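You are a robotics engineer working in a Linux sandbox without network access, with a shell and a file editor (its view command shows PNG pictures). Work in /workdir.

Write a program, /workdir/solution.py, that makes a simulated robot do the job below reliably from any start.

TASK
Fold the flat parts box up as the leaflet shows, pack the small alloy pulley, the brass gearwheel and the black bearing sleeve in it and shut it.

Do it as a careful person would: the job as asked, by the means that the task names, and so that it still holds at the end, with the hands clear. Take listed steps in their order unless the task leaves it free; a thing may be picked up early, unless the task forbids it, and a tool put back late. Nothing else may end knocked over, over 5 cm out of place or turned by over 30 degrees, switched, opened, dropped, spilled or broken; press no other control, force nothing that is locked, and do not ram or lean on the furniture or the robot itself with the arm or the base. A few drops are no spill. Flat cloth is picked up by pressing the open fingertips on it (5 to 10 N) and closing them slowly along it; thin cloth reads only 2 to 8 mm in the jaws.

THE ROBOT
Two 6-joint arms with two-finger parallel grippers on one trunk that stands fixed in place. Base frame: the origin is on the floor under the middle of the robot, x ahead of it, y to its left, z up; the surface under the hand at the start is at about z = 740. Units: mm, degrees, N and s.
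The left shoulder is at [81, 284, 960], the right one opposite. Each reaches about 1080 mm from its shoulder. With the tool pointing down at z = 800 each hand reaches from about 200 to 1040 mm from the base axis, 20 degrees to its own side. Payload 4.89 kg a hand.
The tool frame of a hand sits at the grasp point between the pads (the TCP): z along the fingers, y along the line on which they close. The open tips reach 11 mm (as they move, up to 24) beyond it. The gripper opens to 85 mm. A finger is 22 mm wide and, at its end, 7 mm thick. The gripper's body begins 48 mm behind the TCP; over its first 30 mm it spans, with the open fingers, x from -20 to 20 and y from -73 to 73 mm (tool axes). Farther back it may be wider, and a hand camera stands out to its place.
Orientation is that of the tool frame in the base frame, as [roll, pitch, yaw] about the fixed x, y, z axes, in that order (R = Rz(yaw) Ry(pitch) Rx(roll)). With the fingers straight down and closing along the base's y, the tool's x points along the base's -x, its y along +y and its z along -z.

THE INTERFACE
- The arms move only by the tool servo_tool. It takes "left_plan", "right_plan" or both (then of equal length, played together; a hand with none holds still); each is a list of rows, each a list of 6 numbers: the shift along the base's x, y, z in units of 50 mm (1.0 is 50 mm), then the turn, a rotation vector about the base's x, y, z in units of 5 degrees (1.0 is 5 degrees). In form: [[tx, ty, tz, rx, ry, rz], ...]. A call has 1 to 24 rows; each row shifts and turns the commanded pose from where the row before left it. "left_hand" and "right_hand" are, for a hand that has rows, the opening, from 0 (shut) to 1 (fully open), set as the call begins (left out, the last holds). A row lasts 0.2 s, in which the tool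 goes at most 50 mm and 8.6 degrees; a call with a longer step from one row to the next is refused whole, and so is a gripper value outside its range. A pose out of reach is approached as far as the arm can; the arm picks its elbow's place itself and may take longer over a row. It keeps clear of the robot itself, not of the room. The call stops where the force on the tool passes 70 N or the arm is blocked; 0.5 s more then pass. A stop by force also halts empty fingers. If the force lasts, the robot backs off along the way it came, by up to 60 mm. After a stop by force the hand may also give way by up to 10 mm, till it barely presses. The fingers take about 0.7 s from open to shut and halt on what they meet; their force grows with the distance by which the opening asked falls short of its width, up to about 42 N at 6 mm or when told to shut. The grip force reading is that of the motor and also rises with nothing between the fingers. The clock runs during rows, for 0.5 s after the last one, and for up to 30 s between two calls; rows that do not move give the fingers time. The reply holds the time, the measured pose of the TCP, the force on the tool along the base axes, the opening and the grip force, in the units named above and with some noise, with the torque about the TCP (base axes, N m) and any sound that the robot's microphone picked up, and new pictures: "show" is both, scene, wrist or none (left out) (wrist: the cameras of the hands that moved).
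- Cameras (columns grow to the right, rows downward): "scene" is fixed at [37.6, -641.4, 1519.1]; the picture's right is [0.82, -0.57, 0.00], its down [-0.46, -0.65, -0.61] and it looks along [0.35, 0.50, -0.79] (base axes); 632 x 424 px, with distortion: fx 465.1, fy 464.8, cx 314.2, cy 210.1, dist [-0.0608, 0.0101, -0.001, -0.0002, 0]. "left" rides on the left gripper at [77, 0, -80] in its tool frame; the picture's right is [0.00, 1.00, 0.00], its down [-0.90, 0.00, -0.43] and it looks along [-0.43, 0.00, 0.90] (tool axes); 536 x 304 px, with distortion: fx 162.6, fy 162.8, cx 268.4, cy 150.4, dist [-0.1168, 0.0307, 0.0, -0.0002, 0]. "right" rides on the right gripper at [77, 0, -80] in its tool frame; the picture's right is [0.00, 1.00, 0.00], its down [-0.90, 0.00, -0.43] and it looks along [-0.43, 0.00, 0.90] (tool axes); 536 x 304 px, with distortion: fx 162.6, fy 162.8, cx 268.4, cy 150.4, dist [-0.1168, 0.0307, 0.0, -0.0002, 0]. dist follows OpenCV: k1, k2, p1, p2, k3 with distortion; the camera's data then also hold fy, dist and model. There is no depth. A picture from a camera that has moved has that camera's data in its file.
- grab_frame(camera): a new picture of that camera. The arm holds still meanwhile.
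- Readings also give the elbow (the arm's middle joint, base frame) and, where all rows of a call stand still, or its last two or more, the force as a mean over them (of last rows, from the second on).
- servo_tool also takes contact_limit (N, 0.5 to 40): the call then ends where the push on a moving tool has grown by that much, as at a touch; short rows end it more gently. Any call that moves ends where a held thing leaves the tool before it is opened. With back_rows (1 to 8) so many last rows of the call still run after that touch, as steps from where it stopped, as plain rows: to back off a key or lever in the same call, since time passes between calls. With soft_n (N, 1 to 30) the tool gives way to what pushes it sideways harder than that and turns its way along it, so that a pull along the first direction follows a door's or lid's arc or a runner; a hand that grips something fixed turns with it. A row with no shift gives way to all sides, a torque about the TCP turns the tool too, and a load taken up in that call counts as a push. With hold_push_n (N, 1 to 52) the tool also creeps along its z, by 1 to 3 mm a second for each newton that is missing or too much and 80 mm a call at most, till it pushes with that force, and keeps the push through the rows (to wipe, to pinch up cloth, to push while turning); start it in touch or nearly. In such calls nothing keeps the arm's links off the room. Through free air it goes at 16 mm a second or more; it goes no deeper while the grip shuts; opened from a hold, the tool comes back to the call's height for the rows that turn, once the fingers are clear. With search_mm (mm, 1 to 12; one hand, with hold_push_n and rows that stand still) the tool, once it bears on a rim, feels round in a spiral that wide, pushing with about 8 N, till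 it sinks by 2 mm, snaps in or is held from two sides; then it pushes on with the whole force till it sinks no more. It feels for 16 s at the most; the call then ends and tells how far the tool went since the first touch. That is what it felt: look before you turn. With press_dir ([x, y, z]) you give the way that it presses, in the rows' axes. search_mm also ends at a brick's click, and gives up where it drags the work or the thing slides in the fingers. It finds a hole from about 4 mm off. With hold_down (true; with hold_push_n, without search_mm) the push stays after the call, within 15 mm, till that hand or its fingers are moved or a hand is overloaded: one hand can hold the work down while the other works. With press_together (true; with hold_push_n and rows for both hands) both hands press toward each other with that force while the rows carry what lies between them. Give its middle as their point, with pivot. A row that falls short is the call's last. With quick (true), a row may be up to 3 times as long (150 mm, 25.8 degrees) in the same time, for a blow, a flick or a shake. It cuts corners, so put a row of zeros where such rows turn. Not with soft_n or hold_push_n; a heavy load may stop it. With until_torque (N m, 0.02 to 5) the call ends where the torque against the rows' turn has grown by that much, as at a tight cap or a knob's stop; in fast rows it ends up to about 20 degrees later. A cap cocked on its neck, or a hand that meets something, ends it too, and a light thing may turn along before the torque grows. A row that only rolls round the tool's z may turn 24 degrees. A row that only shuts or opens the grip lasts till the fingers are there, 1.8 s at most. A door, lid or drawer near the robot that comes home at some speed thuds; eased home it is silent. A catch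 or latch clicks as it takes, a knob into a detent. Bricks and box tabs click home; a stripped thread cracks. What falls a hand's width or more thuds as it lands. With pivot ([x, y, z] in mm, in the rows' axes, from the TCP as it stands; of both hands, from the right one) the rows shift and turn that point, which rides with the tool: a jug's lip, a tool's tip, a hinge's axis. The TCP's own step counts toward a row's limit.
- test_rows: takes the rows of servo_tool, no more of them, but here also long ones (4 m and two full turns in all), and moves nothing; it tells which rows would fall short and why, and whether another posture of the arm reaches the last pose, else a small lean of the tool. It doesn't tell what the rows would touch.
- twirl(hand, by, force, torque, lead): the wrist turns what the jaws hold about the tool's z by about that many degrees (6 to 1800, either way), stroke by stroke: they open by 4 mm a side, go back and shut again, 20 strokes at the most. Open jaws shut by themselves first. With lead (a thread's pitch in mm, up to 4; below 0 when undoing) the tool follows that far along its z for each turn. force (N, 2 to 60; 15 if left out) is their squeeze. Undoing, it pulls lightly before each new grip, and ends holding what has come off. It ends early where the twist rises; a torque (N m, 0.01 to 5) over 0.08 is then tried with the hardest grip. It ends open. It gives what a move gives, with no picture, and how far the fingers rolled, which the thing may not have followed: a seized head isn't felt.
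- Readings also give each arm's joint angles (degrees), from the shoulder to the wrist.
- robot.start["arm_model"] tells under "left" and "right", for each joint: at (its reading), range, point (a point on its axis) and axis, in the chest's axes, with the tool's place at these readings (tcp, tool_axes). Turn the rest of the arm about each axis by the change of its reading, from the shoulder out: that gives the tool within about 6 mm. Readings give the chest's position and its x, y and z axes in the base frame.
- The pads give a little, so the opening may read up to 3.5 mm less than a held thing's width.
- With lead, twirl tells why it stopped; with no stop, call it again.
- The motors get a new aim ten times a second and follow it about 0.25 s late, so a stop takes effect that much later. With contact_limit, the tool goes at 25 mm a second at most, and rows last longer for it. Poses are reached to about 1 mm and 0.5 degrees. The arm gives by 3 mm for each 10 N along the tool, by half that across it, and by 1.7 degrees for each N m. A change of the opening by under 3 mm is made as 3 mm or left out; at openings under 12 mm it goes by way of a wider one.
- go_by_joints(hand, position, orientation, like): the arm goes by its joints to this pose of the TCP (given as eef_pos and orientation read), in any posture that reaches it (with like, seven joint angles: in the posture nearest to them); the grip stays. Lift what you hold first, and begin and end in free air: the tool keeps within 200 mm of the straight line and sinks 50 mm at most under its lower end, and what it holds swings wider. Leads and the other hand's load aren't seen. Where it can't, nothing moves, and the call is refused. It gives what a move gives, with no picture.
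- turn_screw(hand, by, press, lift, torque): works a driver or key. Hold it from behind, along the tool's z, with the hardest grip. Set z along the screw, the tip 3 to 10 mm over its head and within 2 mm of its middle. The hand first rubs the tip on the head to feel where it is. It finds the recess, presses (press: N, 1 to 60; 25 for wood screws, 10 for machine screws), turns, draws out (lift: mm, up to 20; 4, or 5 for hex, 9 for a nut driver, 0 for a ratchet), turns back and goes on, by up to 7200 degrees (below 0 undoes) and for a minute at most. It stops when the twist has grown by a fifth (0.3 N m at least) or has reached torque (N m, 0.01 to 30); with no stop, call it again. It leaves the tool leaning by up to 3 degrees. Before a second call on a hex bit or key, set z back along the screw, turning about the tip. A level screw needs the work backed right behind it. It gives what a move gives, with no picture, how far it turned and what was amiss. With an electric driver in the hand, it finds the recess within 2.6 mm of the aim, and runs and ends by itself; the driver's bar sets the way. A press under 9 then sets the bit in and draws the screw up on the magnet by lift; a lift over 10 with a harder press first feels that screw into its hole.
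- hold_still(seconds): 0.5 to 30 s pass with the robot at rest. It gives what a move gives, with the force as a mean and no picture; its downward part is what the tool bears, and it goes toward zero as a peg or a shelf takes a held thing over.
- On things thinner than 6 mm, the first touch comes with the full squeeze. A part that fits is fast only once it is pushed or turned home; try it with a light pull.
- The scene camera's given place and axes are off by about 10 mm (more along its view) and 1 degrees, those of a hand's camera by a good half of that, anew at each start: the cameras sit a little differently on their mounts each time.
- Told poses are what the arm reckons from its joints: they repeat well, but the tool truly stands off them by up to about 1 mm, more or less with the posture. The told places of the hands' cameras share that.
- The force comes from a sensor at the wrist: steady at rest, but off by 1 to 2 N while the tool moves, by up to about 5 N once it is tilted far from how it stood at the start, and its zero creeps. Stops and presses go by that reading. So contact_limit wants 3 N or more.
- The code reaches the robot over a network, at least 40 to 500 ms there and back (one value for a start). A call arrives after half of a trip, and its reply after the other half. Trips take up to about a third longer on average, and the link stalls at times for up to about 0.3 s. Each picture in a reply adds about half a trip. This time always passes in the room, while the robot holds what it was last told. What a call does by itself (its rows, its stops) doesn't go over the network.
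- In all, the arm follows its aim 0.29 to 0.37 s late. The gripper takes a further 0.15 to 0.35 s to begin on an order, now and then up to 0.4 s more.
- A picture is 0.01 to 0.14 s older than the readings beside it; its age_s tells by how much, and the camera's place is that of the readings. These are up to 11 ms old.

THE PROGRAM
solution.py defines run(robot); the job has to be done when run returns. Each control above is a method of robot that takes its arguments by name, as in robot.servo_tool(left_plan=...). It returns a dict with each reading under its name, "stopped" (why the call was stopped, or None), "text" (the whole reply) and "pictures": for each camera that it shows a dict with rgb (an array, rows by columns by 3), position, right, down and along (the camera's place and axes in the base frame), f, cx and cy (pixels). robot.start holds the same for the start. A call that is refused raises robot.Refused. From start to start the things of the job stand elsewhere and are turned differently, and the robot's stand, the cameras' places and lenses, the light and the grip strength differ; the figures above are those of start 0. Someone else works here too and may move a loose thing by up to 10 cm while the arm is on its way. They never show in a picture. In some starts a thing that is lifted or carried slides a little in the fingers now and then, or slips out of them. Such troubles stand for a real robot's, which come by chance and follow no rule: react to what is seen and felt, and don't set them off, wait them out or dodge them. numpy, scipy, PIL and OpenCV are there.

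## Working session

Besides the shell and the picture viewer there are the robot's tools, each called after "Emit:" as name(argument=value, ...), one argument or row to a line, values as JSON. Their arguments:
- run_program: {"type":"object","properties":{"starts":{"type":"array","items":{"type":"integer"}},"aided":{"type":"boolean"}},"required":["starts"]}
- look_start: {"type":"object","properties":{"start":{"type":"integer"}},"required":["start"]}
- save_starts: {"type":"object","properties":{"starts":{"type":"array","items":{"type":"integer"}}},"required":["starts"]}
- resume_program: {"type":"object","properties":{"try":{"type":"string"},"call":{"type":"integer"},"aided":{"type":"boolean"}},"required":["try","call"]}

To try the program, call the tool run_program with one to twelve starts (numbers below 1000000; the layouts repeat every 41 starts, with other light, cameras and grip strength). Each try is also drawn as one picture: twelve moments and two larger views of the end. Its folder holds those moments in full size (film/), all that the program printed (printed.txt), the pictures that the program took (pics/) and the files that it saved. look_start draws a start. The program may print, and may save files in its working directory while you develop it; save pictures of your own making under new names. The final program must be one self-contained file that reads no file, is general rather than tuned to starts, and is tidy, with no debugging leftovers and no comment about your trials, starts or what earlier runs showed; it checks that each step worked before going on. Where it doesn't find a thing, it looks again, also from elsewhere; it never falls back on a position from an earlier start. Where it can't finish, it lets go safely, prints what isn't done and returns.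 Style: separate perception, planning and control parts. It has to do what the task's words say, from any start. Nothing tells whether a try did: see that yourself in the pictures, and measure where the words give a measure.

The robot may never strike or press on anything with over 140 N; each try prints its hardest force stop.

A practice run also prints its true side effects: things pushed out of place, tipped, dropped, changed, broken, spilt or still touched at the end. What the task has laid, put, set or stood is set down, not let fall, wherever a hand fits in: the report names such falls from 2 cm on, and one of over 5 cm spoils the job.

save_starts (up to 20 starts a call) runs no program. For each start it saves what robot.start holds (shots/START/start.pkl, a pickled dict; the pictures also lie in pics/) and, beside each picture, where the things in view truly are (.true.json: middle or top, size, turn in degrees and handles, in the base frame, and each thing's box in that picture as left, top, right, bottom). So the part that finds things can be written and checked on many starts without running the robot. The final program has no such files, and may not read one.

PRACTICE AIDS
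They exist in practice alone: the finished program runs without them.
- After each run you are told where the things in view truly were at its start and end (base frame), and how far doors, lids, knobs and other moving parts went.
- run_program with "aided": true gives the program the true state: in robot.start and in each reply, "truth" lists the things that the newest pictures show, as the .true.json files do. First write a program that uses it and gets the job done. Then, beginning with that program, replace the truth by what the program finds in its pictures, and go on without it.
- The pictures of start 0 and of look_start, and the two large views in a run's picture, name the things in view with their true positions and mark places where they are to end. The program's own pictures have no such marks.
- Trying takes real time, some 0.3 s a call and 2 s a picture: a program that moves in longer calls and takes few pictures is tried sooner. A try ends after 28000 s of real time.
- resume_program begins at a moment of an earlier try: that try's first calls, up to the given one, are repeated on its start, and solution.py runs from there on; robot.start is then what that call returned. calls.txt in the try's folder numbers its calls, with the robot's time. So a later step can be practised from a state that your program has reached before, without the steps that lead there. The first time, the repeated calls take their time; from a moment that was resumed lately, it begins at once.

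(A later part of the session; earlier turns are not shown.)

View /workdir/runs/077_start1062/film.png

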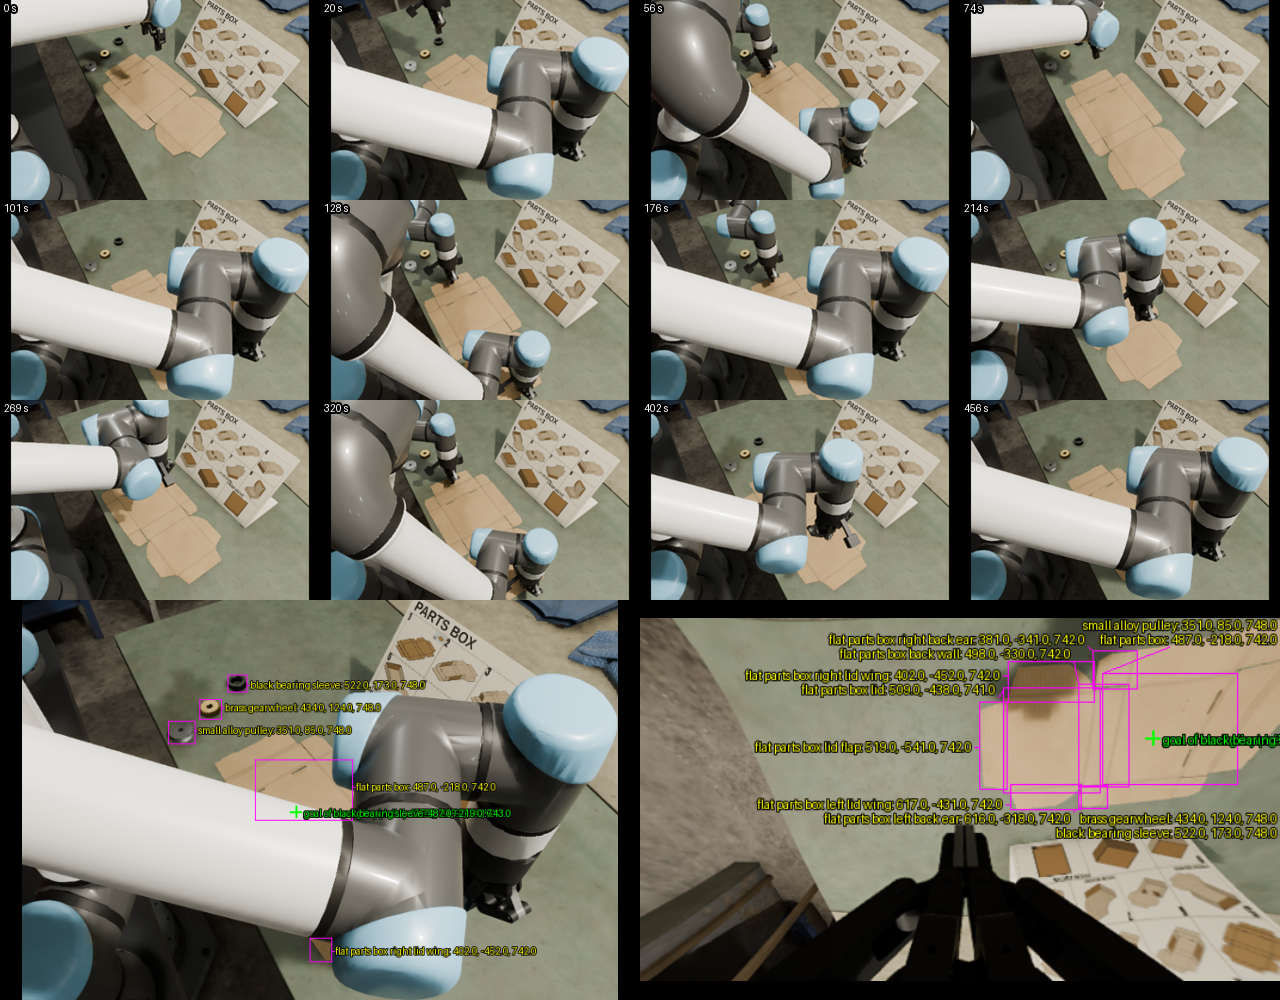

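```bash
cd /workdir && ls && cat off.py && wc -l src/*.py && md5sum solution.py && cat runs/077_start1062/printed.txt && cat runs/077_start1062/calls.txt | head -80
```

```text
__pycache__
anom.py
bak
build.sh
chk.py
cl.sh
edit.py
exp
final.sh
kin.py
last.sh
lg.sh
lib.py
mont.py
off.py
pics
res.py
runs
scan.py
shots
solution.py
src
start0
summ.py
t1.py
t2.py
t3.py
t4.py
t5.py
tp1.py
tp2.py
tp3.py
tp4.py
tp5.py
tp6.py
tp7.py
tp8.py
tp9.py
v
import lib, time, sys, glob, os
exec(''.join(open('/workdir/src/%s.py'%n).read() for n in ('a_model','b_perception','c_planning')))
np.set_printoptions(precision=1, suppress=True, linewidth=220)
def pics(run): return sorted(f for f in glob.glob('/workdir/runs/%s*/pics/*.png'%run) if not os.path.basename(f).startswith('000'))
def load(f,mounts={}):
    cam=f.split('_')[-1][:-4]; d=lib.loadpic(f); p=Picture(cam,d,mounts.get(cam)); p.rgb=d['rgb']; p.file=f; return p
def overlay(p,box,k=2,edges=True):
    im=cv2.resize(p.rgb,None,fx=k,fy=k,interpolation=cv2.INTER_CUBIC); pl=box.placements()
    for n,(R,t) in pl.items():
        cv2.polylines(im,[np.int32(((p.project((OUTLINES[n]+CARD/2*Z)@R.T+t)+0.5)*k-0.5)*8)],True,(0,0,255),1,cv2.LINE_AA,3)
    if edges:
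        for u in match_edges(p,box,3).pixels: cv2.circle(im,tuple(np.int32((u+0.5)*k-0.5)),1,(255,0,0),-1)
    return im
  164 src/a_model.py
  292 src/b_perception.py
  239 src/c_planning.py
  223 src/d_control.py
   38 src/dev.py
  655 src/e_job.py
 1611 total
cc4a92dc5a61ad0e668301c123f5057d  solution.py
Stopped: the blank was not found, or could not be slid to a free place. Not done: laying the blank out; folding the sides up; folding the front ears in; folding and locking the front wall; folding the back ears in; folding the back wall up; folding the lid's wings and tuck; packing the pulley, the gearwheel and the sleeve; shutting the lid.
1 1.8 s servo_tool
2 4.1 s servo_tool
3 4.4 s grab_frame
4 8.2 s servo_tool
5 8.4 s grab_frame
6 10.9 s servo_tool
7 11.1 s grab_frame
8 14.9 s servo_tool
9 15.2 s grab_frame
10 17.2 s servo_tool
11 20.3 s servo_tool
12 20.5 s grab_frame
13 24.3 s servo_tool
14 24.6 s grab_frame
15 27.0 s servo_tool
16 27.2 s grab_frame
17 31.1 s servo_tool
18 42.1 s servo_tool
19 45.2 s servo_tool
20 45.4 s grab_frame
21 45.8 s grab_frame
22 48.3 s servo_tool
23 50.4 s servo_tool
24 56.2 s servo_tool
25 61.9 s servo_tool
26 64.2 s servo_tool
27 66.3 s servo_tool
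28 67.6 s servo_tool
29 70.7 s servo_tool
30 74.0 s servo_tool
31 74.2 s grab_frame
32 78.0 s servo_tool
33 78.3 s grab_frame
34 80.7 s servo_tool
35 81.0 s grab_frame
36 84.8 s servo_tool
37 85.0 s grab_frame
38 87.0 s servo_tool
39 90.1 s servo_tool
40 90.4 s grab_frame
41 94.2 s servo_tool
42 94.4 s grab_frame
43 96.8 s servo_tool
44 97.1 s grab_frame
45 100.9 s servo_tool
46 111.5 s servo_tool
47 114.2 s servo_tool
48 114.4 s grab_frame
49 114.8 s grab_frame
50 117.1 s servo_tool
51 119.2 s servo_tool
52 124.9 s servo_tool
53 128.0 s servo_tool
54 130.1 s servo_tool
55 131.4 s servo_tool
56 134.5 s servo_tool
57 137.8 s servo_tool
58 138.0 s grab_frame
59 141.8 s servo_tool
60 142.1 s grab_frame
61 144.5 s servo_tool
62 144.7 s grab_frame
63 148.5 s servo_tool
64 148.8 s grab_frame
65 150.8 s servo_tool
66 153.9 s servo_tool
67 154.1 s grab_frame
68 158.0 s servo_tool
69 158.2 s grab_frame
70 160.6 s servo_tool
71 160.8 s grab_frame
72 164.7 s servo_tool
73 175.5 s servo_tool
74 178.2 s servo_tool
75 178.5 s grab_frame
76 178.9 s grab_frame
77 181.2 s servo_tool
78 183.3 s servo_tool
79 189.0 s servo_tool
80 194.1 s servo_tool
```

```bash
cd /workdir && cat src/c_planning.py
```

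```text
# ======================================================================================
# Planning: where the box goes, and fingertip paths as lists of (point, tool axes) in its frame
# ======================================================================================

BLANK_POINTS = np.concatenate(list(OUTLINES.values()))
HAND_ROOM = np.concatenate([BLANK_POINTS, [(165, y, 0) for y in (-20, 30, 80, 130)], [(0, 210, 0), (0, -360, 0)]])
BEST_REACH = vec(445, -260, 5)      # pose of the floor at which both arms reach all folds best
# Box-frame places of a wrist at the near wing, the wall top and the lid; its shoulder; the distances it can keep.
WRIST_LIMITS = [((-111, -265), (81, -284), (368, 770)), ((220, 83), (81, 284), (368, 770)),
                ((0, -100), (81, 284), (368, 770))]


def tool(camera, lean=0.0, toward=Y):
    """Tool axes: fingers down, the hand's body leaning `toward`, its camera on the side `camera`."""
    z = -Z * cos(lean) - unit(toward) * sin(lean)
    x = unit(camera - z * np.dot(camera, z))
    return np.column_stack([x, np.cross(z, x), z])


def moved(points, poses):
    """Box-frame points in the base frame, for each of the poses (x, y, yaw)."""
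    x, y, yaw = np.asarray(poses, float).T[..., None]
    return np.stack([x + points[:, 0] * cos(yaw) - points[:, 1] * sin(yaw),
                     y + points[:, 0] * sin(yaw) + points[:, 1] * cos(yaw)], axis=-1)


def reach_cost(poses):
    """Grows where a wrist would come too near its shoulder, or too far from it, at some fold."""
    wrists = moved(np.array([place for place, _, _ in WRIST_LIMITS]), poses)
    shoulders, spans = (np.array([limit[k] for limit in WRIST_LIMITS]) for k in (1, 2))
    distances = np.linalg.norm(wrists - shoulders, axis=2)
    return np.sum(((distances - np.clip(distances, *spans.T)) / 4) ** 2, axis=1)


def workplace_cost(table, poses):
    """How badly each pose of the blank suits: for reach, for room and for resting on the table."""
    poses = np.asarray(poses, float)
    room = table.read(table.to_things, moved(HAND_ROOM, poses)).min(axis=1)
    support = table.read(table.to_edge, moved(BLANK_POINTS, poses)).min(axis=1)
    return (np.sum(((poses - BEST_REACH) / vec(25, 30, 6)) ** 2, axis=1) + reach_cost(poses)
            + (np.maximum(0, 35 - room) / 4) ** 2 + (np.maximum(0, 20 - support) / 4) ** 2)


def plan_workplace(table):
    """The pose in good reach at which the blank lies wholly on the table, with room for the hands."""
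    poses = np.array([(x, y, yaw) for x in range(390, 541, 5) for y in range(-320, -179, 10)
                      for yaw in range(-8, 19, 2)], float)
    return poses[np.argmin(workplace_cost(table, poses))]


def plan_slide(table, box, goal):
    """Poses through which the blank is slid to the goal, as clear of other things as may be."""
    start = vec(*(box[name] for name in POSE))
    goal = vec(*goal[:2], start[2] + np.clip(wrap(goal[2] - start[2]), -45, 45))
    best_cost, best = np.inf, None
    for dx in (0, -20, -50, 20):
        for dy in (0, -20, -50, -100):
            for along in (0, 0.5, 1):
                for turned in (0, 0.5, 1):
                    via = start + (goal - start) * vec(along, along, turned) + vec(dx, dy, 0)
                    poses = np.concatenate([np.linspace(start, via, 11)[1:], np.linspace(via, goal, 11)[1:]])
                    room = table.read(table.to_things, moved(BLANK_POINTS, poses)).min(axis=1)
                    length = np.linalg.norm(via[:2] - start[:2]) + np.linalg.norm(goal[:2] - via[:2])
                    cost = np.sum((np.maximum(0, 20 - room) / 5) ** 2) + length / 30 + abs(turned - along) / 10
                    if cost < best_cost:
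                        best_cost, best = cost, poses
    return [Box(zip(POSE, pose)) for pose in best]


def plan_slide_grips(table, route):
    """Where the left and the right fingertip press the blank: far apart, and borne by the table."""
    poses = [[box[name] for name in POSE] for box in route]
    for point in (vec(0, -325, 0), vec(108, -245, 0), vec(50, -180, 0)):
        track = moved(point[None], poses)
        if track[..., 0].min() > 320 and table.read(table.to_edge, track).min() > 45:
            break
    lean = np.clip((420 - track[..., 0].min()) / 5, 0, 20)
    return (vec(0, 172, 0), tool(-X)), (point, tool(-X, lean, X))


# A flap that is raised from the table: a point of its hinge, its outward direction, its length,
# the side for the hand's camera, and how far it is folded over so that it rests as wanted.
Flap = namedtuple('Flap', 'name hinge outward length camera fold_to')
SIDE_FLAPS = [Flap(SIDES[sx] + ' side', vec(sx * HALF_X, 25, 0), sx * X, 53.2, Y, 165 + 2 * sx) for sx in (-1, 1)]
INNER_FLAP = Flap('inner wall', vec(0, 142.5, 0), Y, 54.7, -X, 62)
WING_FLAPS = [Flap(SIDES[sx] + ' wing', vec(sx * LID_X, -265, 0), sx * X, 44.4, -Y, 168) for sx in (-1, 1)]
TUCK_FLAP = Flap('tuck', vec(0, TUCK_Y, 0), -Y, 44.0, -X, 120)
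SPRUNG_TUCK = 66.0      # folded that far, the tuck springs back to this at most; the lid then hides its outline


def flap_point(flap, out, up):
    return flap.hinge + flap.outward * out + up * Z


def lift_axes(flap):
    """Nearly upright, so that only the finger outside the flap's edge reaches the table."""
    return tool(flap.camera, 3, flap.outward)


def plan_edge_lift(flap, radius, floor, top):
    """The pad, pressed against the flap's edge, carries it up on an arc about the hinge."""
    return [(flap_point(flap, radius * cos(a), floor + (radius + 2) * sin(a)), lift_axes(flap))
            for a in np.linspace(0, top, 14)[1:]]


def plan_fold_over(flap, offset, angles):
    """Shut fingertips push on a raised flap's outer face, the hand leaning away from the other one."""
    away = flap.camera if flap.camera[1] else -Y
    axes = tool(flap.camera, 10, away)
    aside = away * (15 if flap in SIDE_FLAPS else 4 if flap in WING_FLAPS else 0)
    path = []
    for a in angles:
        if a <= 90:
            out, up = flap.length * cos(a), max(5, CARD / 2 + flap.length * sin(a) - 12)
        else:
            out, up = (flap.length - 11.5) * cos(a), 3.4 + (flap.length - 11.5) * sin(a) - CARD / 2 * cos(a)
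        path.append((flap_point(flap, out + offset + CARD / 2 * sin(a) + 4.5, up) + aside, axes))
    return path


def plan_front_ear(sx, angles):
    """Shut fingertips swing a front ear of a standing side in."""
    path = []
    for a in angles:
        along, behind = vec(-sx * sin(a), cos(a), 0), vec(sx * cos(a), sin(a), 0)
        thickness = CARD / 2 + 11 * abs(behind[1]) + 5 * abs(behind[0])
        path.append((vec(sx * HALF_X, EAR_Y, 13) + 42 * along + thickness * behind, tool(Y, 15, behind)))
    return path


def plan_back_ear(sx, angles):
    """The same for a back ear; at the near one the hand leans away from the robot's body."""
    axes = tool(-Y, 10, -Y) if sx > 0 else tool(-Y, 21, vec(2, -1, 0))
    path = []
    for a in angles:
        along, behind = vec(-sx * sin(a), -cos(a), 0), vec(sx * cos(a), -sin(a), 0)
        thickness = CARD / 2 + 11 * abs(behind[1]) + 7 * abs(behind[0])
        path.append((vec(sx * HALF_X, -EAR_Y, 20) + 42 * along + thickness * behind, axes))
    return path


def in_midplane(points, axes):
    return [(vec(0, y, z), axes) for y, z in points]


# Shut fingertips raise the front wall by the inner wall and bend that down over the ears.
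RAISE_FRONT = in_midplane([(214, 40), (208, 5), (195, 8), (180, 24), (165, 44), (141, 62), (122, 74), (95, 81),
                           (84, 81), (75, 79)], tool(-X))
BEND_INNER = in_midplane([(71, 69), (68, 58), (67, 53), (67, 48), (68, 43), (68, 40), (69, 37)], tool(-X))
LEAVE_INNER = in_midplane([(58, 50), (66, 78), (90, 115)], tool(-X))
# The jaws then straddle the wall and close on it as the hand comes upright: (lean, height, opening).
# At first the hand leans so far that its inner fingertip meets the inner wall's face and not its edge.
CLOSE_ON_WALL = [(52, 41, 52), (40, 36, 43), (25, 33, 35), (12, 30, 27), (0, 27, 18), (0, 25, 12)]
WALL_GRIP = vec(0, EAR_Y + 0.3, 25)
PALM_GRIP, PALM_AXES = WALL_GRIP - 10 * X, tool(-X, 54, X)      # from here the palm bears on the top of the wall


def plan_stand_wall():
    """The outer pad pushes the sprung-back front wall upright."""
    arc = [(HALF_Y + 41 * cos(a) + CARD / 2 * sin(a), CARD / 2 + 41 * sin(a) - CARD / 2 * cos(a))
           for a in (45, 55, 65, 75, 82, 88)]
    return in_midplane([(178, 100), (153, 45), (133, 29)] + arc, tool(-X, 52, Y))


def rocked(point, axes, angle):
    """A fingertip pose carried along as the box is rocked back about the floor's back hinge."""
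    rock = turn(X, angle)
    return BACK_HINGE + rock @ (point - BACK_HINGE), rock @ axes


def on_lid(back_wall, lid, along, off):
    """The point `along` the lid and `off` its outer face, for the angles of the back wall and the lid."""
    slope = back_wall + lid
    hinge = BACK_HINGE + WALL * vec(0, -cos(back_wall), sin(back_wall))
    return hinge + along * vec(0, -cos(slope), sin(slope)) + off * vec(0, -sin(slope), -cos(slope))


SLOTS = [vec(-38, -14, 0), vec(38, -14, 0), vec(0, 35, 0)]
GRIP_OPENING = 70.0
CIRCLE = np.array([(cos(a), sin(a), 0) for a in range(0, 360, 15)])
WALL_TOPS = dense_outline(Panel(None, None, None, [(88, -80), (88, 79), (-88, 79), (-88, -80)]), 6) + (WALL + CARD) * Z


def obstacles(box, sightings):
    """Base-frame points on the tops of the walls and on the rims of the parts."""
    return np.concatenate([box.to_base(WALL_TOPS)] + [seen.place + seen.part.radius * CIRCLE for seen in sightings])


def hand_room(tip, axes, opening, points):
    """Least distance from the points to the fingers and their knuckles; below zero within them."""
    x, y, z = ((points - tip) @ axes).T
    room = np.inf
    for half_x, half_y, behind in ((11, opening / 2 + 8, 0), (20, opening / 2 + 28, 40)):
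        outside = np.array([np.abs(x) - half_x, np.abs(y) - half_y, z + behind])
        room = min(room, np.min(np.linalg.norm(np.maximum(outside, 0), axis=0) + np.minimum(outside.max(axis=0), 0)))
    return room


def part_tool(place, heading=0.0):
    """Base-frame tool axes over a part. Close to its own shoulder the left hand has to lean away."""
    lean = np.clip((min(350, 150 + 0.8 * place[1]) - place[0]) / 4.6, 0, 28)
    return turn(Z, heading) @ tool(-X, lean, X)


def plan_pick(target, points, box):
    """The tool axes with which the open fingers come down round a part with most room."""
    tip = target.place - (PART_HEIGHT - 4) * Z
    upright = part_tool(tip)[2, 2] < -0.999
    options = [part_tool(tip, box['yaw'] + heading) for heading in ((0, -30, 30, -60, -90) if upright else (0, -30))]
    return max(options, key=lambda axes: min(12, hand_room(tip, axes, GRIP_OPENING, points)))


def plan_place(part, axes, packed, box):
    """A free place on the box's floor, and the tool axes (turned about the vertical only) for it."""
    points = obstacles(box, packed)
    heading = np.degrees(np.arctan2(-axes[1, 0], -axes[0, 0]))
    places = SLOTS + [vec(x, y, 0) for x in range(-48, 49, 12) for y in range(-40, 33, 12)]

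    def merit(option):
        tip, turned = option
        apart = min((np.linalg.norm((seen.place - tip)[:2]) - seen.part.radius for seen in packed), default=np.inf)
        return min(5, apart - part.radius, hand_room(tip, turned, 2 * part.radius + 12, points))

    return max([(box.to_base(place + 6 * Z), turn(Z, box['yaw'] + to - heading) @ axes)
                for place in places for to in (0, -90)], key=merit)


def plan_lid_push(back_wall, lid):
    """Shut fingertips on the lid's outer face, for the angles of the back wall and the lid."""
    return on_lid(back_wall, lid, 120, 4 if lid == 0 else 3), tool(-X, 75 - 0.4 * lid, -Y)


def plan_tuck_push(lid, tuck, along):
    """Shut fingertips on the tuck's outer face, with the back wall upright."""
    slope = lid + tuck
    point = on_lid(90, lid, LID_LENGTH, 0) + along * vec(0, sin(slope), cos(slope))
    return point + 3 * vec(0, -cos(slope), sin(slope)), tool(-X, 65, Y)
```

```bash
cd /workdir && sed -n 1,230p src/e_job.py
```

```text
# ======================================================================================
# The job
# ======================================================================================

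REST = {'left': (vec(500, 380, 260), tool(-X)), 'right': (vec(520, -600, 260), tool(-X))}
SURVEY = {
    'right': [(vec(480, -150, 200), tool(-X)), (vec(470, -300, 200), tool(-Y)),
              (vec(470, -490, 200), tool(-Y)), (vec(480, -430, 200), tool(-X))],
    'left': [(vec(480, 0, 200), tool(-X)), (vec(450, -20, 200), tool(Y)), (vec(450, -200, 170), tool(Y))],
}


def rest(arm):
    """Raise the hand and take it aside."""
    climb = TABLE_Z + 190 - arm.command[0][2]
    arm.shape(arm.opening)
    if climb > 0:
        arm.shift(climb * Z)
    arm.move(REST[arm.name], frame=BASE)


def survey(cell):
    """Look the table over with both hands; find the blank and how the cameras truly sit."""
    pictures = []
    for arm, other in ((cell.right, cell.left), (cell.left, cell.right)):
        rest(other)
        for view in SURVEY[arm.name]:
            arm.shape(0).move(view, still=2, frame=BASE)
            pictures.append(cell.look(arm.name))
    rest(cell.left)
    rough = find_blank(pictures)
    if rough is None:
        return None
    fit = fit_box(pictures, rough, calibrate=True, reaches=(14, 8, 4, 2, 2))
    trace('survey', fit)
    if fit.agreement < 0.3 or fit.count < 500:
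        return None
    cell.box, cell.mounts = fit.box, fit.mounts
    return TableMap(pictures, fit.box)


def slide_blank(cell, table, route):
    """Press a fingertip on each end of the blank and slide it along the route."""
    places = dict(zip((cell.left, cell.right), plan_slide_grips(table, [cell.box] + route)))
    for arm, (point, axes) in places.items():
        arm.shape(0).move((point + 150 * Z, axes), (point + 15 * Z, axes), still=3)
    fit = fit_box([cell.look(arm.name) for arm in places], cell.box)
    trace('look', fit)
    still_there = fit.agreement > 0.3 and np.linalg.norm(fit.box.origin - cell.box.origin) < 10
    if still_there and all(arm.touch_down() for arm in places):
        trace('touch', cell.left, cell.right)
        paths = {arm: [arm.command] * 5 for arm in places}
        for station in route:
            ends = {arm: (station.to_base(cell.box.from_base(arm.command[0])),
                          station.axes @ cell.box.axes.T @ arm.command[1]) for arm in places}
            rows = 1 + int(max(np.linalg.norm(ends[arm][0] - paths[arm][-1][0]) for arm in places) / 5)
            for arm, poses in paths.items():
                poses += between(poses[-1], ends[arm], rows)
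        cell.play(paths, hold_push_n=12, contact_limit=35)
        trace('slid', cell.left, cell.right)
    cell.play({arm: arm.rise(120) for arm in places})
    for arm in places:
        arm.settle()


def lay_out_blank(cell):
    """Bring the blank to where there is room to fold it."""
    for _ in range(7):
        table = survey(cell)
        if table is None:
            continue
        goal = plan_workplace(table)
        here, there = workplace_cost(table, [[cell.box[name] for name in POSE], goal])
        trace('workplace', goal, round(here, 1), round(there, 1), table)
        if here < there + 2.5:
            return
        slide_blank(cell, table, plan_slide(table, cell.box, goal))
    raise Trouble('the blank was not found, or could not be slid to a free place')


def relocate(cell, arm, views, folds=(), scan=None):
    """Look at the box from the views in turn till the model fits; update its pose and the folds."""
    def fits(guess, least):
        for name, angles in (scan or {}).items():
            guess = guess.but({name: scan_fold(pictures, guess, name, angles)})
        fit = fit_box(pictures, guess, POSE + tuple(folds))
        trace('look', fit)
        if fit.agreement > least and fit.count > 60:
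            cell.box = fit.box
        return cell.box is fit.box

    pictures = []
    for view in views:
        arm.shape(arm.opening).move(view, still=2)
        pictures.append(cell.look(arm.name))
        if fits(cell.box, 0.42 if view is views[-1] else 0.55):
            return True
    return fits(search_pose(pictures, cell.box), 0.42)


def lift_edge(arm, flap, squeeze, top):
    """Raise a flap from the table by its edge. Returns where that edge was felt, or None if it slipped."""
    axes, outside = lift_axes(flap), flap.length + 8

    def to(out, up, **options):
        arm.move((flap_point(flap, out, up), axes), **options)

    def felt():
        return arm.force() @ flap.outward

    arm.shape(85 if flap is not TUCK_FLAP else 70, flap.outward)
    to(outside, 80)
    to(outside, 6, still=3)
    arm.settle()
    to(outside, -2.2, step=3, still=3)
    floor = -2.2 + np.clip((arm.force()[2] - 1.2) / 3, -1.5, 3)
    trace('  table', arm)
    to(outside, floor)
    for out in (flap.length - 4, flap.length - 7):
        to(out, floor, step=2, still=3)
        if felt() > 4:
            break
    trace('  edge', arm)
    edge = (arm.tip() - flap.hinge) @ flap.outward
    held = felt() > 4
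    if held:
        to(edge - squeeze / 2.9, floor, still=3)
        arm.move(*plan_edge_lift(flap, edge - squeeze / 2.9, floor, top), still=8)
        held = np.linalg.norm(arm.force()) > 4
        trace('  top', arm)
    to(flap.length + 9, flap.length - 6)
    return edge if held else None


def raise_flap(arm, flap, top=50):
    """Try the lift with more and more squeeze. Returns how far out of its place the edge was felt."""
    for squeeze in (18, 21, 24):
        edge = lift_edge(arm, flap, squeeze, top)
        if edge is not None:
            return edge - flap.length
    raise Trouble(f'the {flap.name} could not be raised from the table')


def fold_over(cell, arm, flap, offset, top, seconds=5):
    """Fold a raised flap well past where it is to rest, and hold it there while the crease sets."""
    path = plan_fold_over(flap, offset, np.linspace(20, top, 15))
    start, axes = path[0]
    behind = start + flap.outward * 12
    arm.shape(0).move((behind + 40 * Z, axes), still=3)
    arm.move((behind, axes), *path, still=2)
    trace('  over', arm)
    cell.wait(seconds)
    back = plan_fold_over(flap, offset, np.linspace(top, 55, 6)[1:])
    arm.move(*back, (back[-1][0] + 55 * Z, axes))


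def fold_flap(cell, arm, flap, views, wanted):
    """Fold a flap till it is seen to rest at the wanted angle or more."""
    offset, top = 0.0, flap.fold_to
    for _ in range(4):
        if cell.box[flap.name] < 20:
            offset = raise_flap(arm, flap)
        fold_over(cell, arm, flap, offset, top)
        cell.box = cell.box.but({flap.name: wanted + 4})
        if not relocate(cell, arm, views, [flap.name], {flap.name: np.arange(0, wanted + 12, 4)}):
            raise Trouble(f'the box was lost from sight while its {flap.name} was folded')
        if cell.box[flap.name] >= wanted:
            return
        if cell.box[flap.name] > 40:
            top = min(172, top + 1.6 * (wanted + 3 - cell.box[flap.name]))
    if cell.box[flap.name] < wanted - 5:
        raise Trouble(f'the {flap.name} does not stay folded')


FRONT_VIEWS = [(vec(0, 120, 130), tool(Y)), (vec(0, 90, 180), tool(Y))]
BACK_VIEWS = [(vec(0, -340, 130), tool(-Y)), (vec(0, -370, 180), tool(-Y))]


def pin_floor(cell):
    """The right hand pins the floor, leaning out of the way of the left one."""
    cell.right.hold_down(vec(0, -15, 0), tool(-Y, 35, -Y))


def fold_sides(cell):
    """Leaflet step 2. The right hand pins the floor from here on."""
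    for _ in range(4):
        laid_out = cell.box
        pin_floor(cell)
        trace('held', cell.right)
        cell.left.shape(0)
        if (relocate(cell, cell.left, FRONT_VIEWS) and np.linalg.norm(cell.box.origin - laid_out.origin) < 12
                and abs(cell.box['yaw'] - laid_out['yaw']) < 4):
            break
        let_go(cell.right)
        lay_out_blank(cell)
    else:
        raise Trouble('the blank does not stay where it is laid')
    for flap in SIDE_FLAPS:
        side = flap.name.split()[0]
        cell.box = cell.box.but({side + ' front ear': -32, side + ' back ear': -32})
        fold_flap(cell, cell.left, flap, FRONT_VIEWS, 87)


def let_go(arm):
    """Lift a hand off what it pins."""
    arm.shift(30 * Z, step=10)
    arm.shift(130 * Z, still=2)
    arm.settle()


def swing_ear(cell, arm, plan, sx, start, top):
    """Swing an ear well past square, and hold it there while the crease sets."""
    path = plan(sx, np.linspace(start, top, 13))
    point, axes = path[0]
    point = point + (38 * sx * X if start == 0 else 0)
    arm.shape(0).move((point + 85 * Z, axes), (point, axes), *path, still=2)
    cell.wait(2.5)
    back = plan(sx, np.linspace(top, 65, 5)[1:])
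    arm.move(*back, (back[-1][0] + 80 * Z, back[-1][1]))


def fold_ears(cell, arm, end, views):
    """Swing the two ears at one end in, till each is seen to stay."""
    plan, start, top = (plan_front_ear, 0, 144) if end == 'front' else (plan_back_ear, -55, 150)
    for sx in (1, -1):
        name, folds = f'{SIDES[sx]} {end} ear', [SIDES[sx] + ' side'] if end == 'front' else []
        for _ in range(3):
            swing_ear(cell, arm, plan, sx, start, top)
            cell.box = cell.box.but({name: 85})
            if not relocate(cell, arm, views, folds, {name: np.arange(-35, 96, 10)}):
```

```bash
cd /workdir && cat src/b_perception.py
```

```text
# ======================================================================================
# Perception
# ======================================================================================

CARD_FALL = 0.088       # usual fall in greenness from the table to the card
CARD_STEP = 0.033       # the least of it that counts as an edge


class Picture:
    """One camera picture. `mount` corrects the camera's told place (mm) and axes (degrees)."""

    def __init__(self, camera, data, mount=None):
        self.camera = camera
        self.mount = np.zeros(6) if mount is None else mount
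        self.position = np.array(data['position'], float)
        self.axes = np.array([data['right'], data['down'], data['along']], float)
        self.focal = vec(data['f'], data.get('fy', data['f']))
        self.centre = vec(data['cx'], data['cy'])
        self.distortion = np.array(data.get('dist', np.zeros(5)), float)
        logs = np.log(cv2.GaussianBlur(np.asarray(data['rgb'], np.float32), (0, 0), 0.8) + 6)
        self.red = logs[..., 0] - logs[..., 2]
        self.light = logs.mean(axis=2)
        self.fingertip_row = int(self.centre[1] + 0.14 * self.focal[1])
        self.lit = ndimage.minimum_filter(self.light, 3) > np.percentile(self.light, 75) - 1.45
        self.green = self.against_table(logs @ np.float32([-0.7, 1, -0.3]))

    def project(self, points, mount=None):
        mount = self.mount if mount is None else mount
        local = (np.asarray(points, float) - self.position) @ self.axes.T - mount[:3]
        local = local @ Rotation.from_rotvec(np.radians(mount[3:])).as_matrix()
        depth = np.maximum(local[..., 2], 1.0)
        x, y = np.clip(local[..., 0] / depth, -3, 3), np.clip(local[..., 1] / depth, -3, 3)
        k1, k2, p1, p2, k3 = self.distortion
        r2 = x * x + y * y
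        gain = 1 + r2 * (k1 + r2 * (k2 + r2 * k3))
        bent = np.stack([x * gain + 2 * p1 * x * y + p2 * (r2 + 2 * x * x),
                         y * gain + 2 * p2 * x * y + p1 * (r2 + 2 * y * y)], axis=-1)
        return bent * self.focal + self.centre

    @staticmethod
    def sample(image, pixels):
        """Values of an image at pixel positions (a grid of them); NaN outside the picture."""
        pixels = np.float32(pixels)
        return cv2.remap(np.float32(image), pixels[..., 0], pixels[..., 1], cv2.INTER_LINEAR,
                         borderMode=cv2.BORDER_CONSTANT, borderValue=(np.nan,) * 4)

    def against_table(self, green):
        """Greenness reckoned from that of the lit table, and stretched where glare pales the card."""
        pixels = self.project(table_grid((250, 800), (-750, 550), 8))
        layers = np.dstack([np.where(self.lit, green, np.nan), self.red])
        samples = self.sample(layers, pixels)
        samples = samples[np.isfinite(samples[..., 0])]
        greens, reds = (samples if len(samples) >= 50 else layers[self.lit]).T
        level = np.percentile(greens, 80)
        for _ in range(4):
            level = np.median(greens[greens > level - CARD_STEP])
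        card = (greens < level - 0.025) & (reds > np.median(reds[greens > level - 0.02]) + 0.06)
        fall = level - np.median(greens[card]) if card.sum() > 30 else CARD_FALL
        return np.float32((green - level) * CARD_FALL / np.clip(fall, 0.05, CARD_FALL))

    def card_votes(self):
        """+1 where the picture shows card, -1 where it shows the table, 0 where it is too dark."""
        return np.clip((-CARD_FALL / 2 - self.green) / 0.03, -1, 1) * self.lit

    def silhouette(self, box, panels=PANELS, scale=2):
        mask = np.zeros((self.green.shape[0] * scale, self.green.shape[1] * scale), np.uint8)
        placed = box.placements()
        for name in panels:
            rotation, shift = placed[name]
            for height in (0, CARD / 2, CARD):
                pixels = self.project((OUTLINES[name] + height * Z) @ rotation.T + shift)
                cv2.fillPoly(mask, [np.int32(((pixels + 0.5) * scale - 0.5) * 8)], 1, shift=3)
        return cv2.resize(np.float32(mask), self.green.shape[::-1], interpolation=cv2.INTER_AREA)


def table_grid(x_range, y_range, cell, height=0.0):
    """Base-frame points of a level grid, indexed [x, y]."""
    xs, ys = np.meshgrid(np.arange(*x_range, cell), np.arange(*y_range, cell), indexing='ij')
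    return np.stack([xs, ys, np.full(xs.shape, TABLE_Z + height)], axis=-1)


MAP_X, MAP_Y, MAP_CELL = (60, 1000), (-900, 760), 4


def find_blank(pictures):
    """Rough pose of the flat blank anywhere on the table, or None."""
    grid = table_grid(MAP_X, MAP_Y, MAP_CELL)
    views = np.array([p.sample(p.card_votes(), p.project(grid)) for p in pictures])
    votes = np.float32(np.nansum(views, axis=0) / np.maximum(1, np.nansum(np.abs(views), axis=0)))
    half, middle = 82, vec(0, -74, 0)
    best_score, best = 0.4, None
    for yaw in range(-180, 180, 4):
        shape = np.zeros((2 * half + 1,) * 2, np.uint8)
        for outline in OUTLINES.values():
            cells = (outline - middle) @ turn(Z, yaw).T / MAP_CELL + half
            cv2.fillPoly(shape, [np.int32(np.round(cells[:, [1, 0]]))], 1)
        inside = np.float32(shape - cv2.erode(shape, np.ones((13, 13), np.uint8)))
        outside = np.float32(cv2.dilate(shape, np.ones((13, 13), np.uint8)) - shape)
        kernel = (inside / inside.sum() + shape / shape.sum() - 2 * outside / outside.sum()) / 4
        scores = cv2.filter2D(votes, -1, np.float32(kernel), borderType=cv2.BORDER_CONSTANT)
        cell = np.unravel_index(np.argmax(scores), scores.shape)
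        if scores[cell] > best_score:
            x, y, _ = grid[cell] - turn(Z, yaw) @ middle
            best_score, best = scores[cell], Box(x=x, y=y, yaw=yaw)
    return best


Edges = namedtuple('Edges', 'panels points normals pixels expected')


def match_edges(picture, box, reach):
    """Look within `reach` pixels of the model's silhouette for steps from card to table."""
    mask = picture.silhouette(box)
    under, over, ahead = (picture.project(place_points(box, EDGE_PANEL, EDGE_POINT + offset))
                          for offset in (0, CARD * Z, EDGE_TANGENT))
    normals = (ahead - under)[:, ::-1] * vec(1, -1)
    normals /= np.linalg.norm(normals, axis=1, keepdims=True) + 1e-9

    def profile(image, start, offsets):
        return picture.sample(image, start[:, None] + normals[:, None] * np.asarray(offsets)[:, None])

    either = profile(mask, (under + over) / 2, (-4, 4))
    normals[either[:, 1] > either[:, 0]] *= -1
    top_outermost = np.sum((over - under) * normals, axis=1) > 0
    start = np.where(top_outermost[:, None], over, under)
    cover = profile(mask, start, (-4, -2, 1.3, 2.5, 4))
    expected = (cover[:, :2] > 0.9).all(axis=1) & (cover[:, 2:] < 0.3).all(axis=1)
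    expected &= (profile(picture.lit, start, (-4, -2, 0, 2, 4)) > 0.5).all(axis=1)

    offsets = np.arange(-reach - 3, reach + 3.1, 0.5)
    green = profile(np.where(picture.lit, picture.green, np.nan), start, offsets)
    means = np.lib.stride_tricks.sliding_window_view(green, 5, axis=1).mean(axis=2)
    inner, outer = means[:, :-6], means[:, 6:]
    step = np.where((inner < -CARD_STEP) & (outer > -CARD_FALL / 2), np.minimum(outer - inner, 1), 0)
    peak = np.clip(np.argmax(step, axis=1), 1, step.shape[1] - 2)
    rows = np.arange(len(peak))
    before, at, after = (step[rows, peak + k] for k in (-1, 0, 1))
    fine = np.clip((before - after) / np.minimum(before - 2 * at + after, -1e-9) / 2, -0.5, 0.5)
    found = expected & (at > CARD_STEP)
    pixels = start + normals * (offsets[peak + 5] + fine * 0.5)[:, None]
    points = EDGE_POINT + np.outer(top_outermost, CARD * Z)
    return Edges(EDGE_PANEL[found], points[found], normals[found], pixels[found], int(expected.sum()))


Fit = namedtuple('Fit', 'box mounts agreement count')
POSE = ('x', 'y', 'yaw')


def fit_box(pictures, guess, free=POSE, calibrate=False, reaches=(10, 6, 3, 2)):
    """Fit the named values of the box, and if asked the cameras' mounts, to the card's silhouette.

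    The agreement is the lowest share, over the pictures, of expected edge points that were found.
    """
    cameras = sorted({p.camera for p in pictures}) if calibrate else []
    start = np.concatenate([[guess[name] for name in free], np.zeros(6 * len(cameras))])
    spread = np.concatenate([np.full(len(free), 15.0), np.tile([4, 4, 6, 0.5, 0.5, 0.5], len(cameras))])

    def unpack(values):
        mounts = {c: values[len(free) + 6 * i:][:6] for i, c in enumerate(cameras)}
        return guess.but(dict(zip(free, values))), mounts

    def misses(values, matches):
        box, mounts = unpack(values)
        return [np.sum((p.project(place_points(box, e.panels, e.points), mounts.get(p.camera)) - e.pixels)
                       * e.normals, axis=1) for p, e in zip(pictures, matches)]

    values = start
    for reach in reaches:
        box, mounts = unpack(values)
        for picture in pictures:
            picture.mount = mounts.get(picture.camera, picture.mount)
        matches = [match_edges(p, box, reach) for p in pictures]
        values = least_squares(lambda v: np.concatenate(misses(v, matches) + [(v - start) / spread]),
                               values, loss='cauchy', f_scale=reach / 4, max_nfev=12).x
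    box, mounts = unpack(values)
    for picture in pictures:
        picture.mount = mounts.get(picture.camera, picture.mount)
    hits = [int(np.sum(np.abs(m) < 1.2)) for m in misses(values, matches)]
    shares = [h / e.expected for h, e in zip(hits, matches) if e.expected >= 25]
    return Fit(box, mounts, min(shares, default=0.0), sum(hits))


def coverage(pictures, box, scale=2):
    """Pixels of card less pixels of table within the box's silhouette."""
    return sum(float(np.sum(p.silhouette(box, scale=scale) * p.card_votes())) for p in pictures)


def search_pose(pictures, box):
    """The pose, up to 10 cm from the given one, whose silhouette covers the most card and least table."""
    for step in (32, 32, 16, 16, 8, 4):
        for name, by in zip(POSE, (step, step, step / 4)):
            box = max((box.but({name: box[name] + k * by}) for k in (0, -1, 1)), key=lambda b: coverage(pictures, b, 1))
    return box


def scan_fold(pictures, box, name, angles):
    """The angle of a fold whose silhouette covers the most card and least table."""
    scores = [coverage(pictures, box.but({name: a})) for a in angles]
    good = np.asarray(angles)[np.array(scores) > max(scores) - 4]
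    return float(good[np.argmin(np.abs(good - box[name]))])


class TableMap:
    """How far each place is from anything that stands on the table, and from the table's edge."""

    def __init__(self, pictures, blank):
        grid = table_grid(MAP_X, MAP_Y, MAP_CELL)
        views = np.ma.masked_invalid([p.sample(np.where(p.lit, p.green, np.nan), p.project(grid)) for p in pictures])
        green = ndimage.median_filter(np.ma.median(views, axis=0).filled(-1), 3)
        labels, _ = ndimage.label(ndimage.binary_opening(green > -0.028, iterations=2))
        sizes = np.bincount(labels.ravel())
        self.bare = (labels > 0) & (sizes[labels] > 0.15 * sizes[1:].max(initial=1))
        top = np.zeros(green.shape, np.uint8)
        if self.bare.any():
            cv2.fillConvexPoly(top, cv2.convexHull(cv2.findNonZero(np.uint8(self.bare))), 1)
        covered = np.zeros_like(top)
        for outline in OUTLINES.values():
            cv2.fillPoly(covered, [np.int32(np.round(self.cells(blank.to_base(outline))[:, ::-1]))], 1)
        covered = ndimage.binary_dilation(covered, iterations=2)
        inland = ndimage.binary_erosion(top, iterations=4)
        self.things = ndimage.binary_opening(inland & ~self.bare & ~covered, iterations=2)
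        for seen in (seen for p in pictures for seen in find_parts(p, (200, 800), (-250, 400)) if seen.score > 0.55):
            self.things |= (np.linalg.norm((grid - seen.place)[..., :2], axis=2) < seen.part.radius) & ~covered
        self.to_things = MAP_CELL * (ndimage.distance_transform_edt(~self.things)
                                     - ndimage.distance_transform_edt(self.things))
        self.to_edge = MAP_CELL * (ndimage.distance_transform_edt(top) - ndimage.distance_transform_edt(1 - top))

    @staticmethod
    def cells(points):
        return (points[..., :2] - vec(MAP_X[0], MAP_Y[0])) / MAP_CELL

    def read(self, field, points):
        return ndimage.map_coordinates(field, np.moveaxis(self.cells(points), -1, 0), order=1, mode='nearest')


Part = namedtuple('Part', 'name radius bore')
PARTS = [Part('small alloy pulley', 26, 5), Part('brass gearwheel', 22.5, 5.5), Part('black bearing sleeve', 22, 15)]
PART_HEIGHT = 17.0
PART_CELL = 1.5
Sighting = namedtuple('Sighting', 'part place score')


def edge_directions(picture, grid):
    """At each grid point the colour edge's direction (as a doubled angle) times its certainty."""
    layers = np.dstack([picture.light, 3 * picture.green, picture.red])
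    layers[picture.fingertip_row:] = np.nan
    from_above = cv2.GaussianBlur(picture.sample(layers, picture.project(grid)), (7, 7), 1.8 / PART_CELL)
    along_x, along_y = np.gradient(from_above, PART_CELL, axis=(0, 1))
    slopes = np.nan_to_num(np.sum((along_x + 1j * along_y) ** 2, axis=2))
    return slopes / (np.abs(slopes) + 0.013 ** 2)


def circle_scores(directions, radius, sectors=6):
    """How well, and how evenly all round, the edges follow a circle about each grid point."""
    span = np.arange(-int(radius / PART_CELL) - 4, int(radius / PART_CELL) + 5) * PART_CELL
    offsets = span[:, None] + 1j * span[None, :]
    ring = np.exp(-0.5 * ((np.abs(offsets) - radius) / 1.4) ** 2)
    sector = np.floor(np.angle(offsets) / (2 * np.pi) * sectors) % sectors
    scores = []
    for k in range(sectors):
        kernel = ring * (sector == k) / ring[sector == k].sum() * np.exp(2j * np.angle(offsets))
        scores.append(sum(cv2.filter2D(np.float32(take(directions)), -1, np.float32(take(kernel)))
                          for take in (np.real, np.imag)))
    return np.mean(scores, axis=0) - 0.8 * np.std(scores, axis=0)


def is_shadow(picture, part, place, on_card):
    """A round shadow can pass for the grey sleeve, but it keeps the table's hue and deepens the card's."""
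    def hue(radii):
        angles = np.arange(0, 360, 15)
        points = place + np.multiply.outer(radii, np.column_stack([cos(angles), sin(angles), 0 * angles]))
        return np.nanmedian(picture.sample(np.dstack([picture.green, picture.red]), picture.project(points)), (0, 1))

    greener, redder = hue(np.linspace(part.bore + 2, part.radius - 2, 3)) - hue(part.radius + vec(8, 12, 16))
    return part.bore > 10 and (redder > 0.15 if on_card else greener > -0.008 and abs(redder) < 0.15)


def find_parts(picture, x_range, y_range, floor=0.0):
    """The parts in a stretch of the table, told by the circles of their rims and bores."""
    grid = table_grid(x_range, y_range, PART_CELL, floor + PART_HEIGHT)
    directions = edge_directions(picture, grid)
    circles = np.array([[circle_scores(directions, r) for r in (part.radius, part.bore)] for part in PARTS])
    scores = (circles.mean(axis=1) + circles.min(axis=1)) / 2
    sightings = []
    while scores.max() > 0.42 and len(sightings) < len(PARTS):
        kind, *cell = np.unravel_index(np.argmax(scores), scores.shape)
        place = grid[tuple(cell)]
        if not is_shadow(picture, PARTS[kind], place, floor > 0):
            sightings.append(Sighting(PARTS[kind], place, float(scores.max())))
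        scores[:, np.linalg.norm(grid - place, axis=2) < 36] = 0
    return sorted(sightings, key=lambda seen: PARTS.index(seen.part))
```

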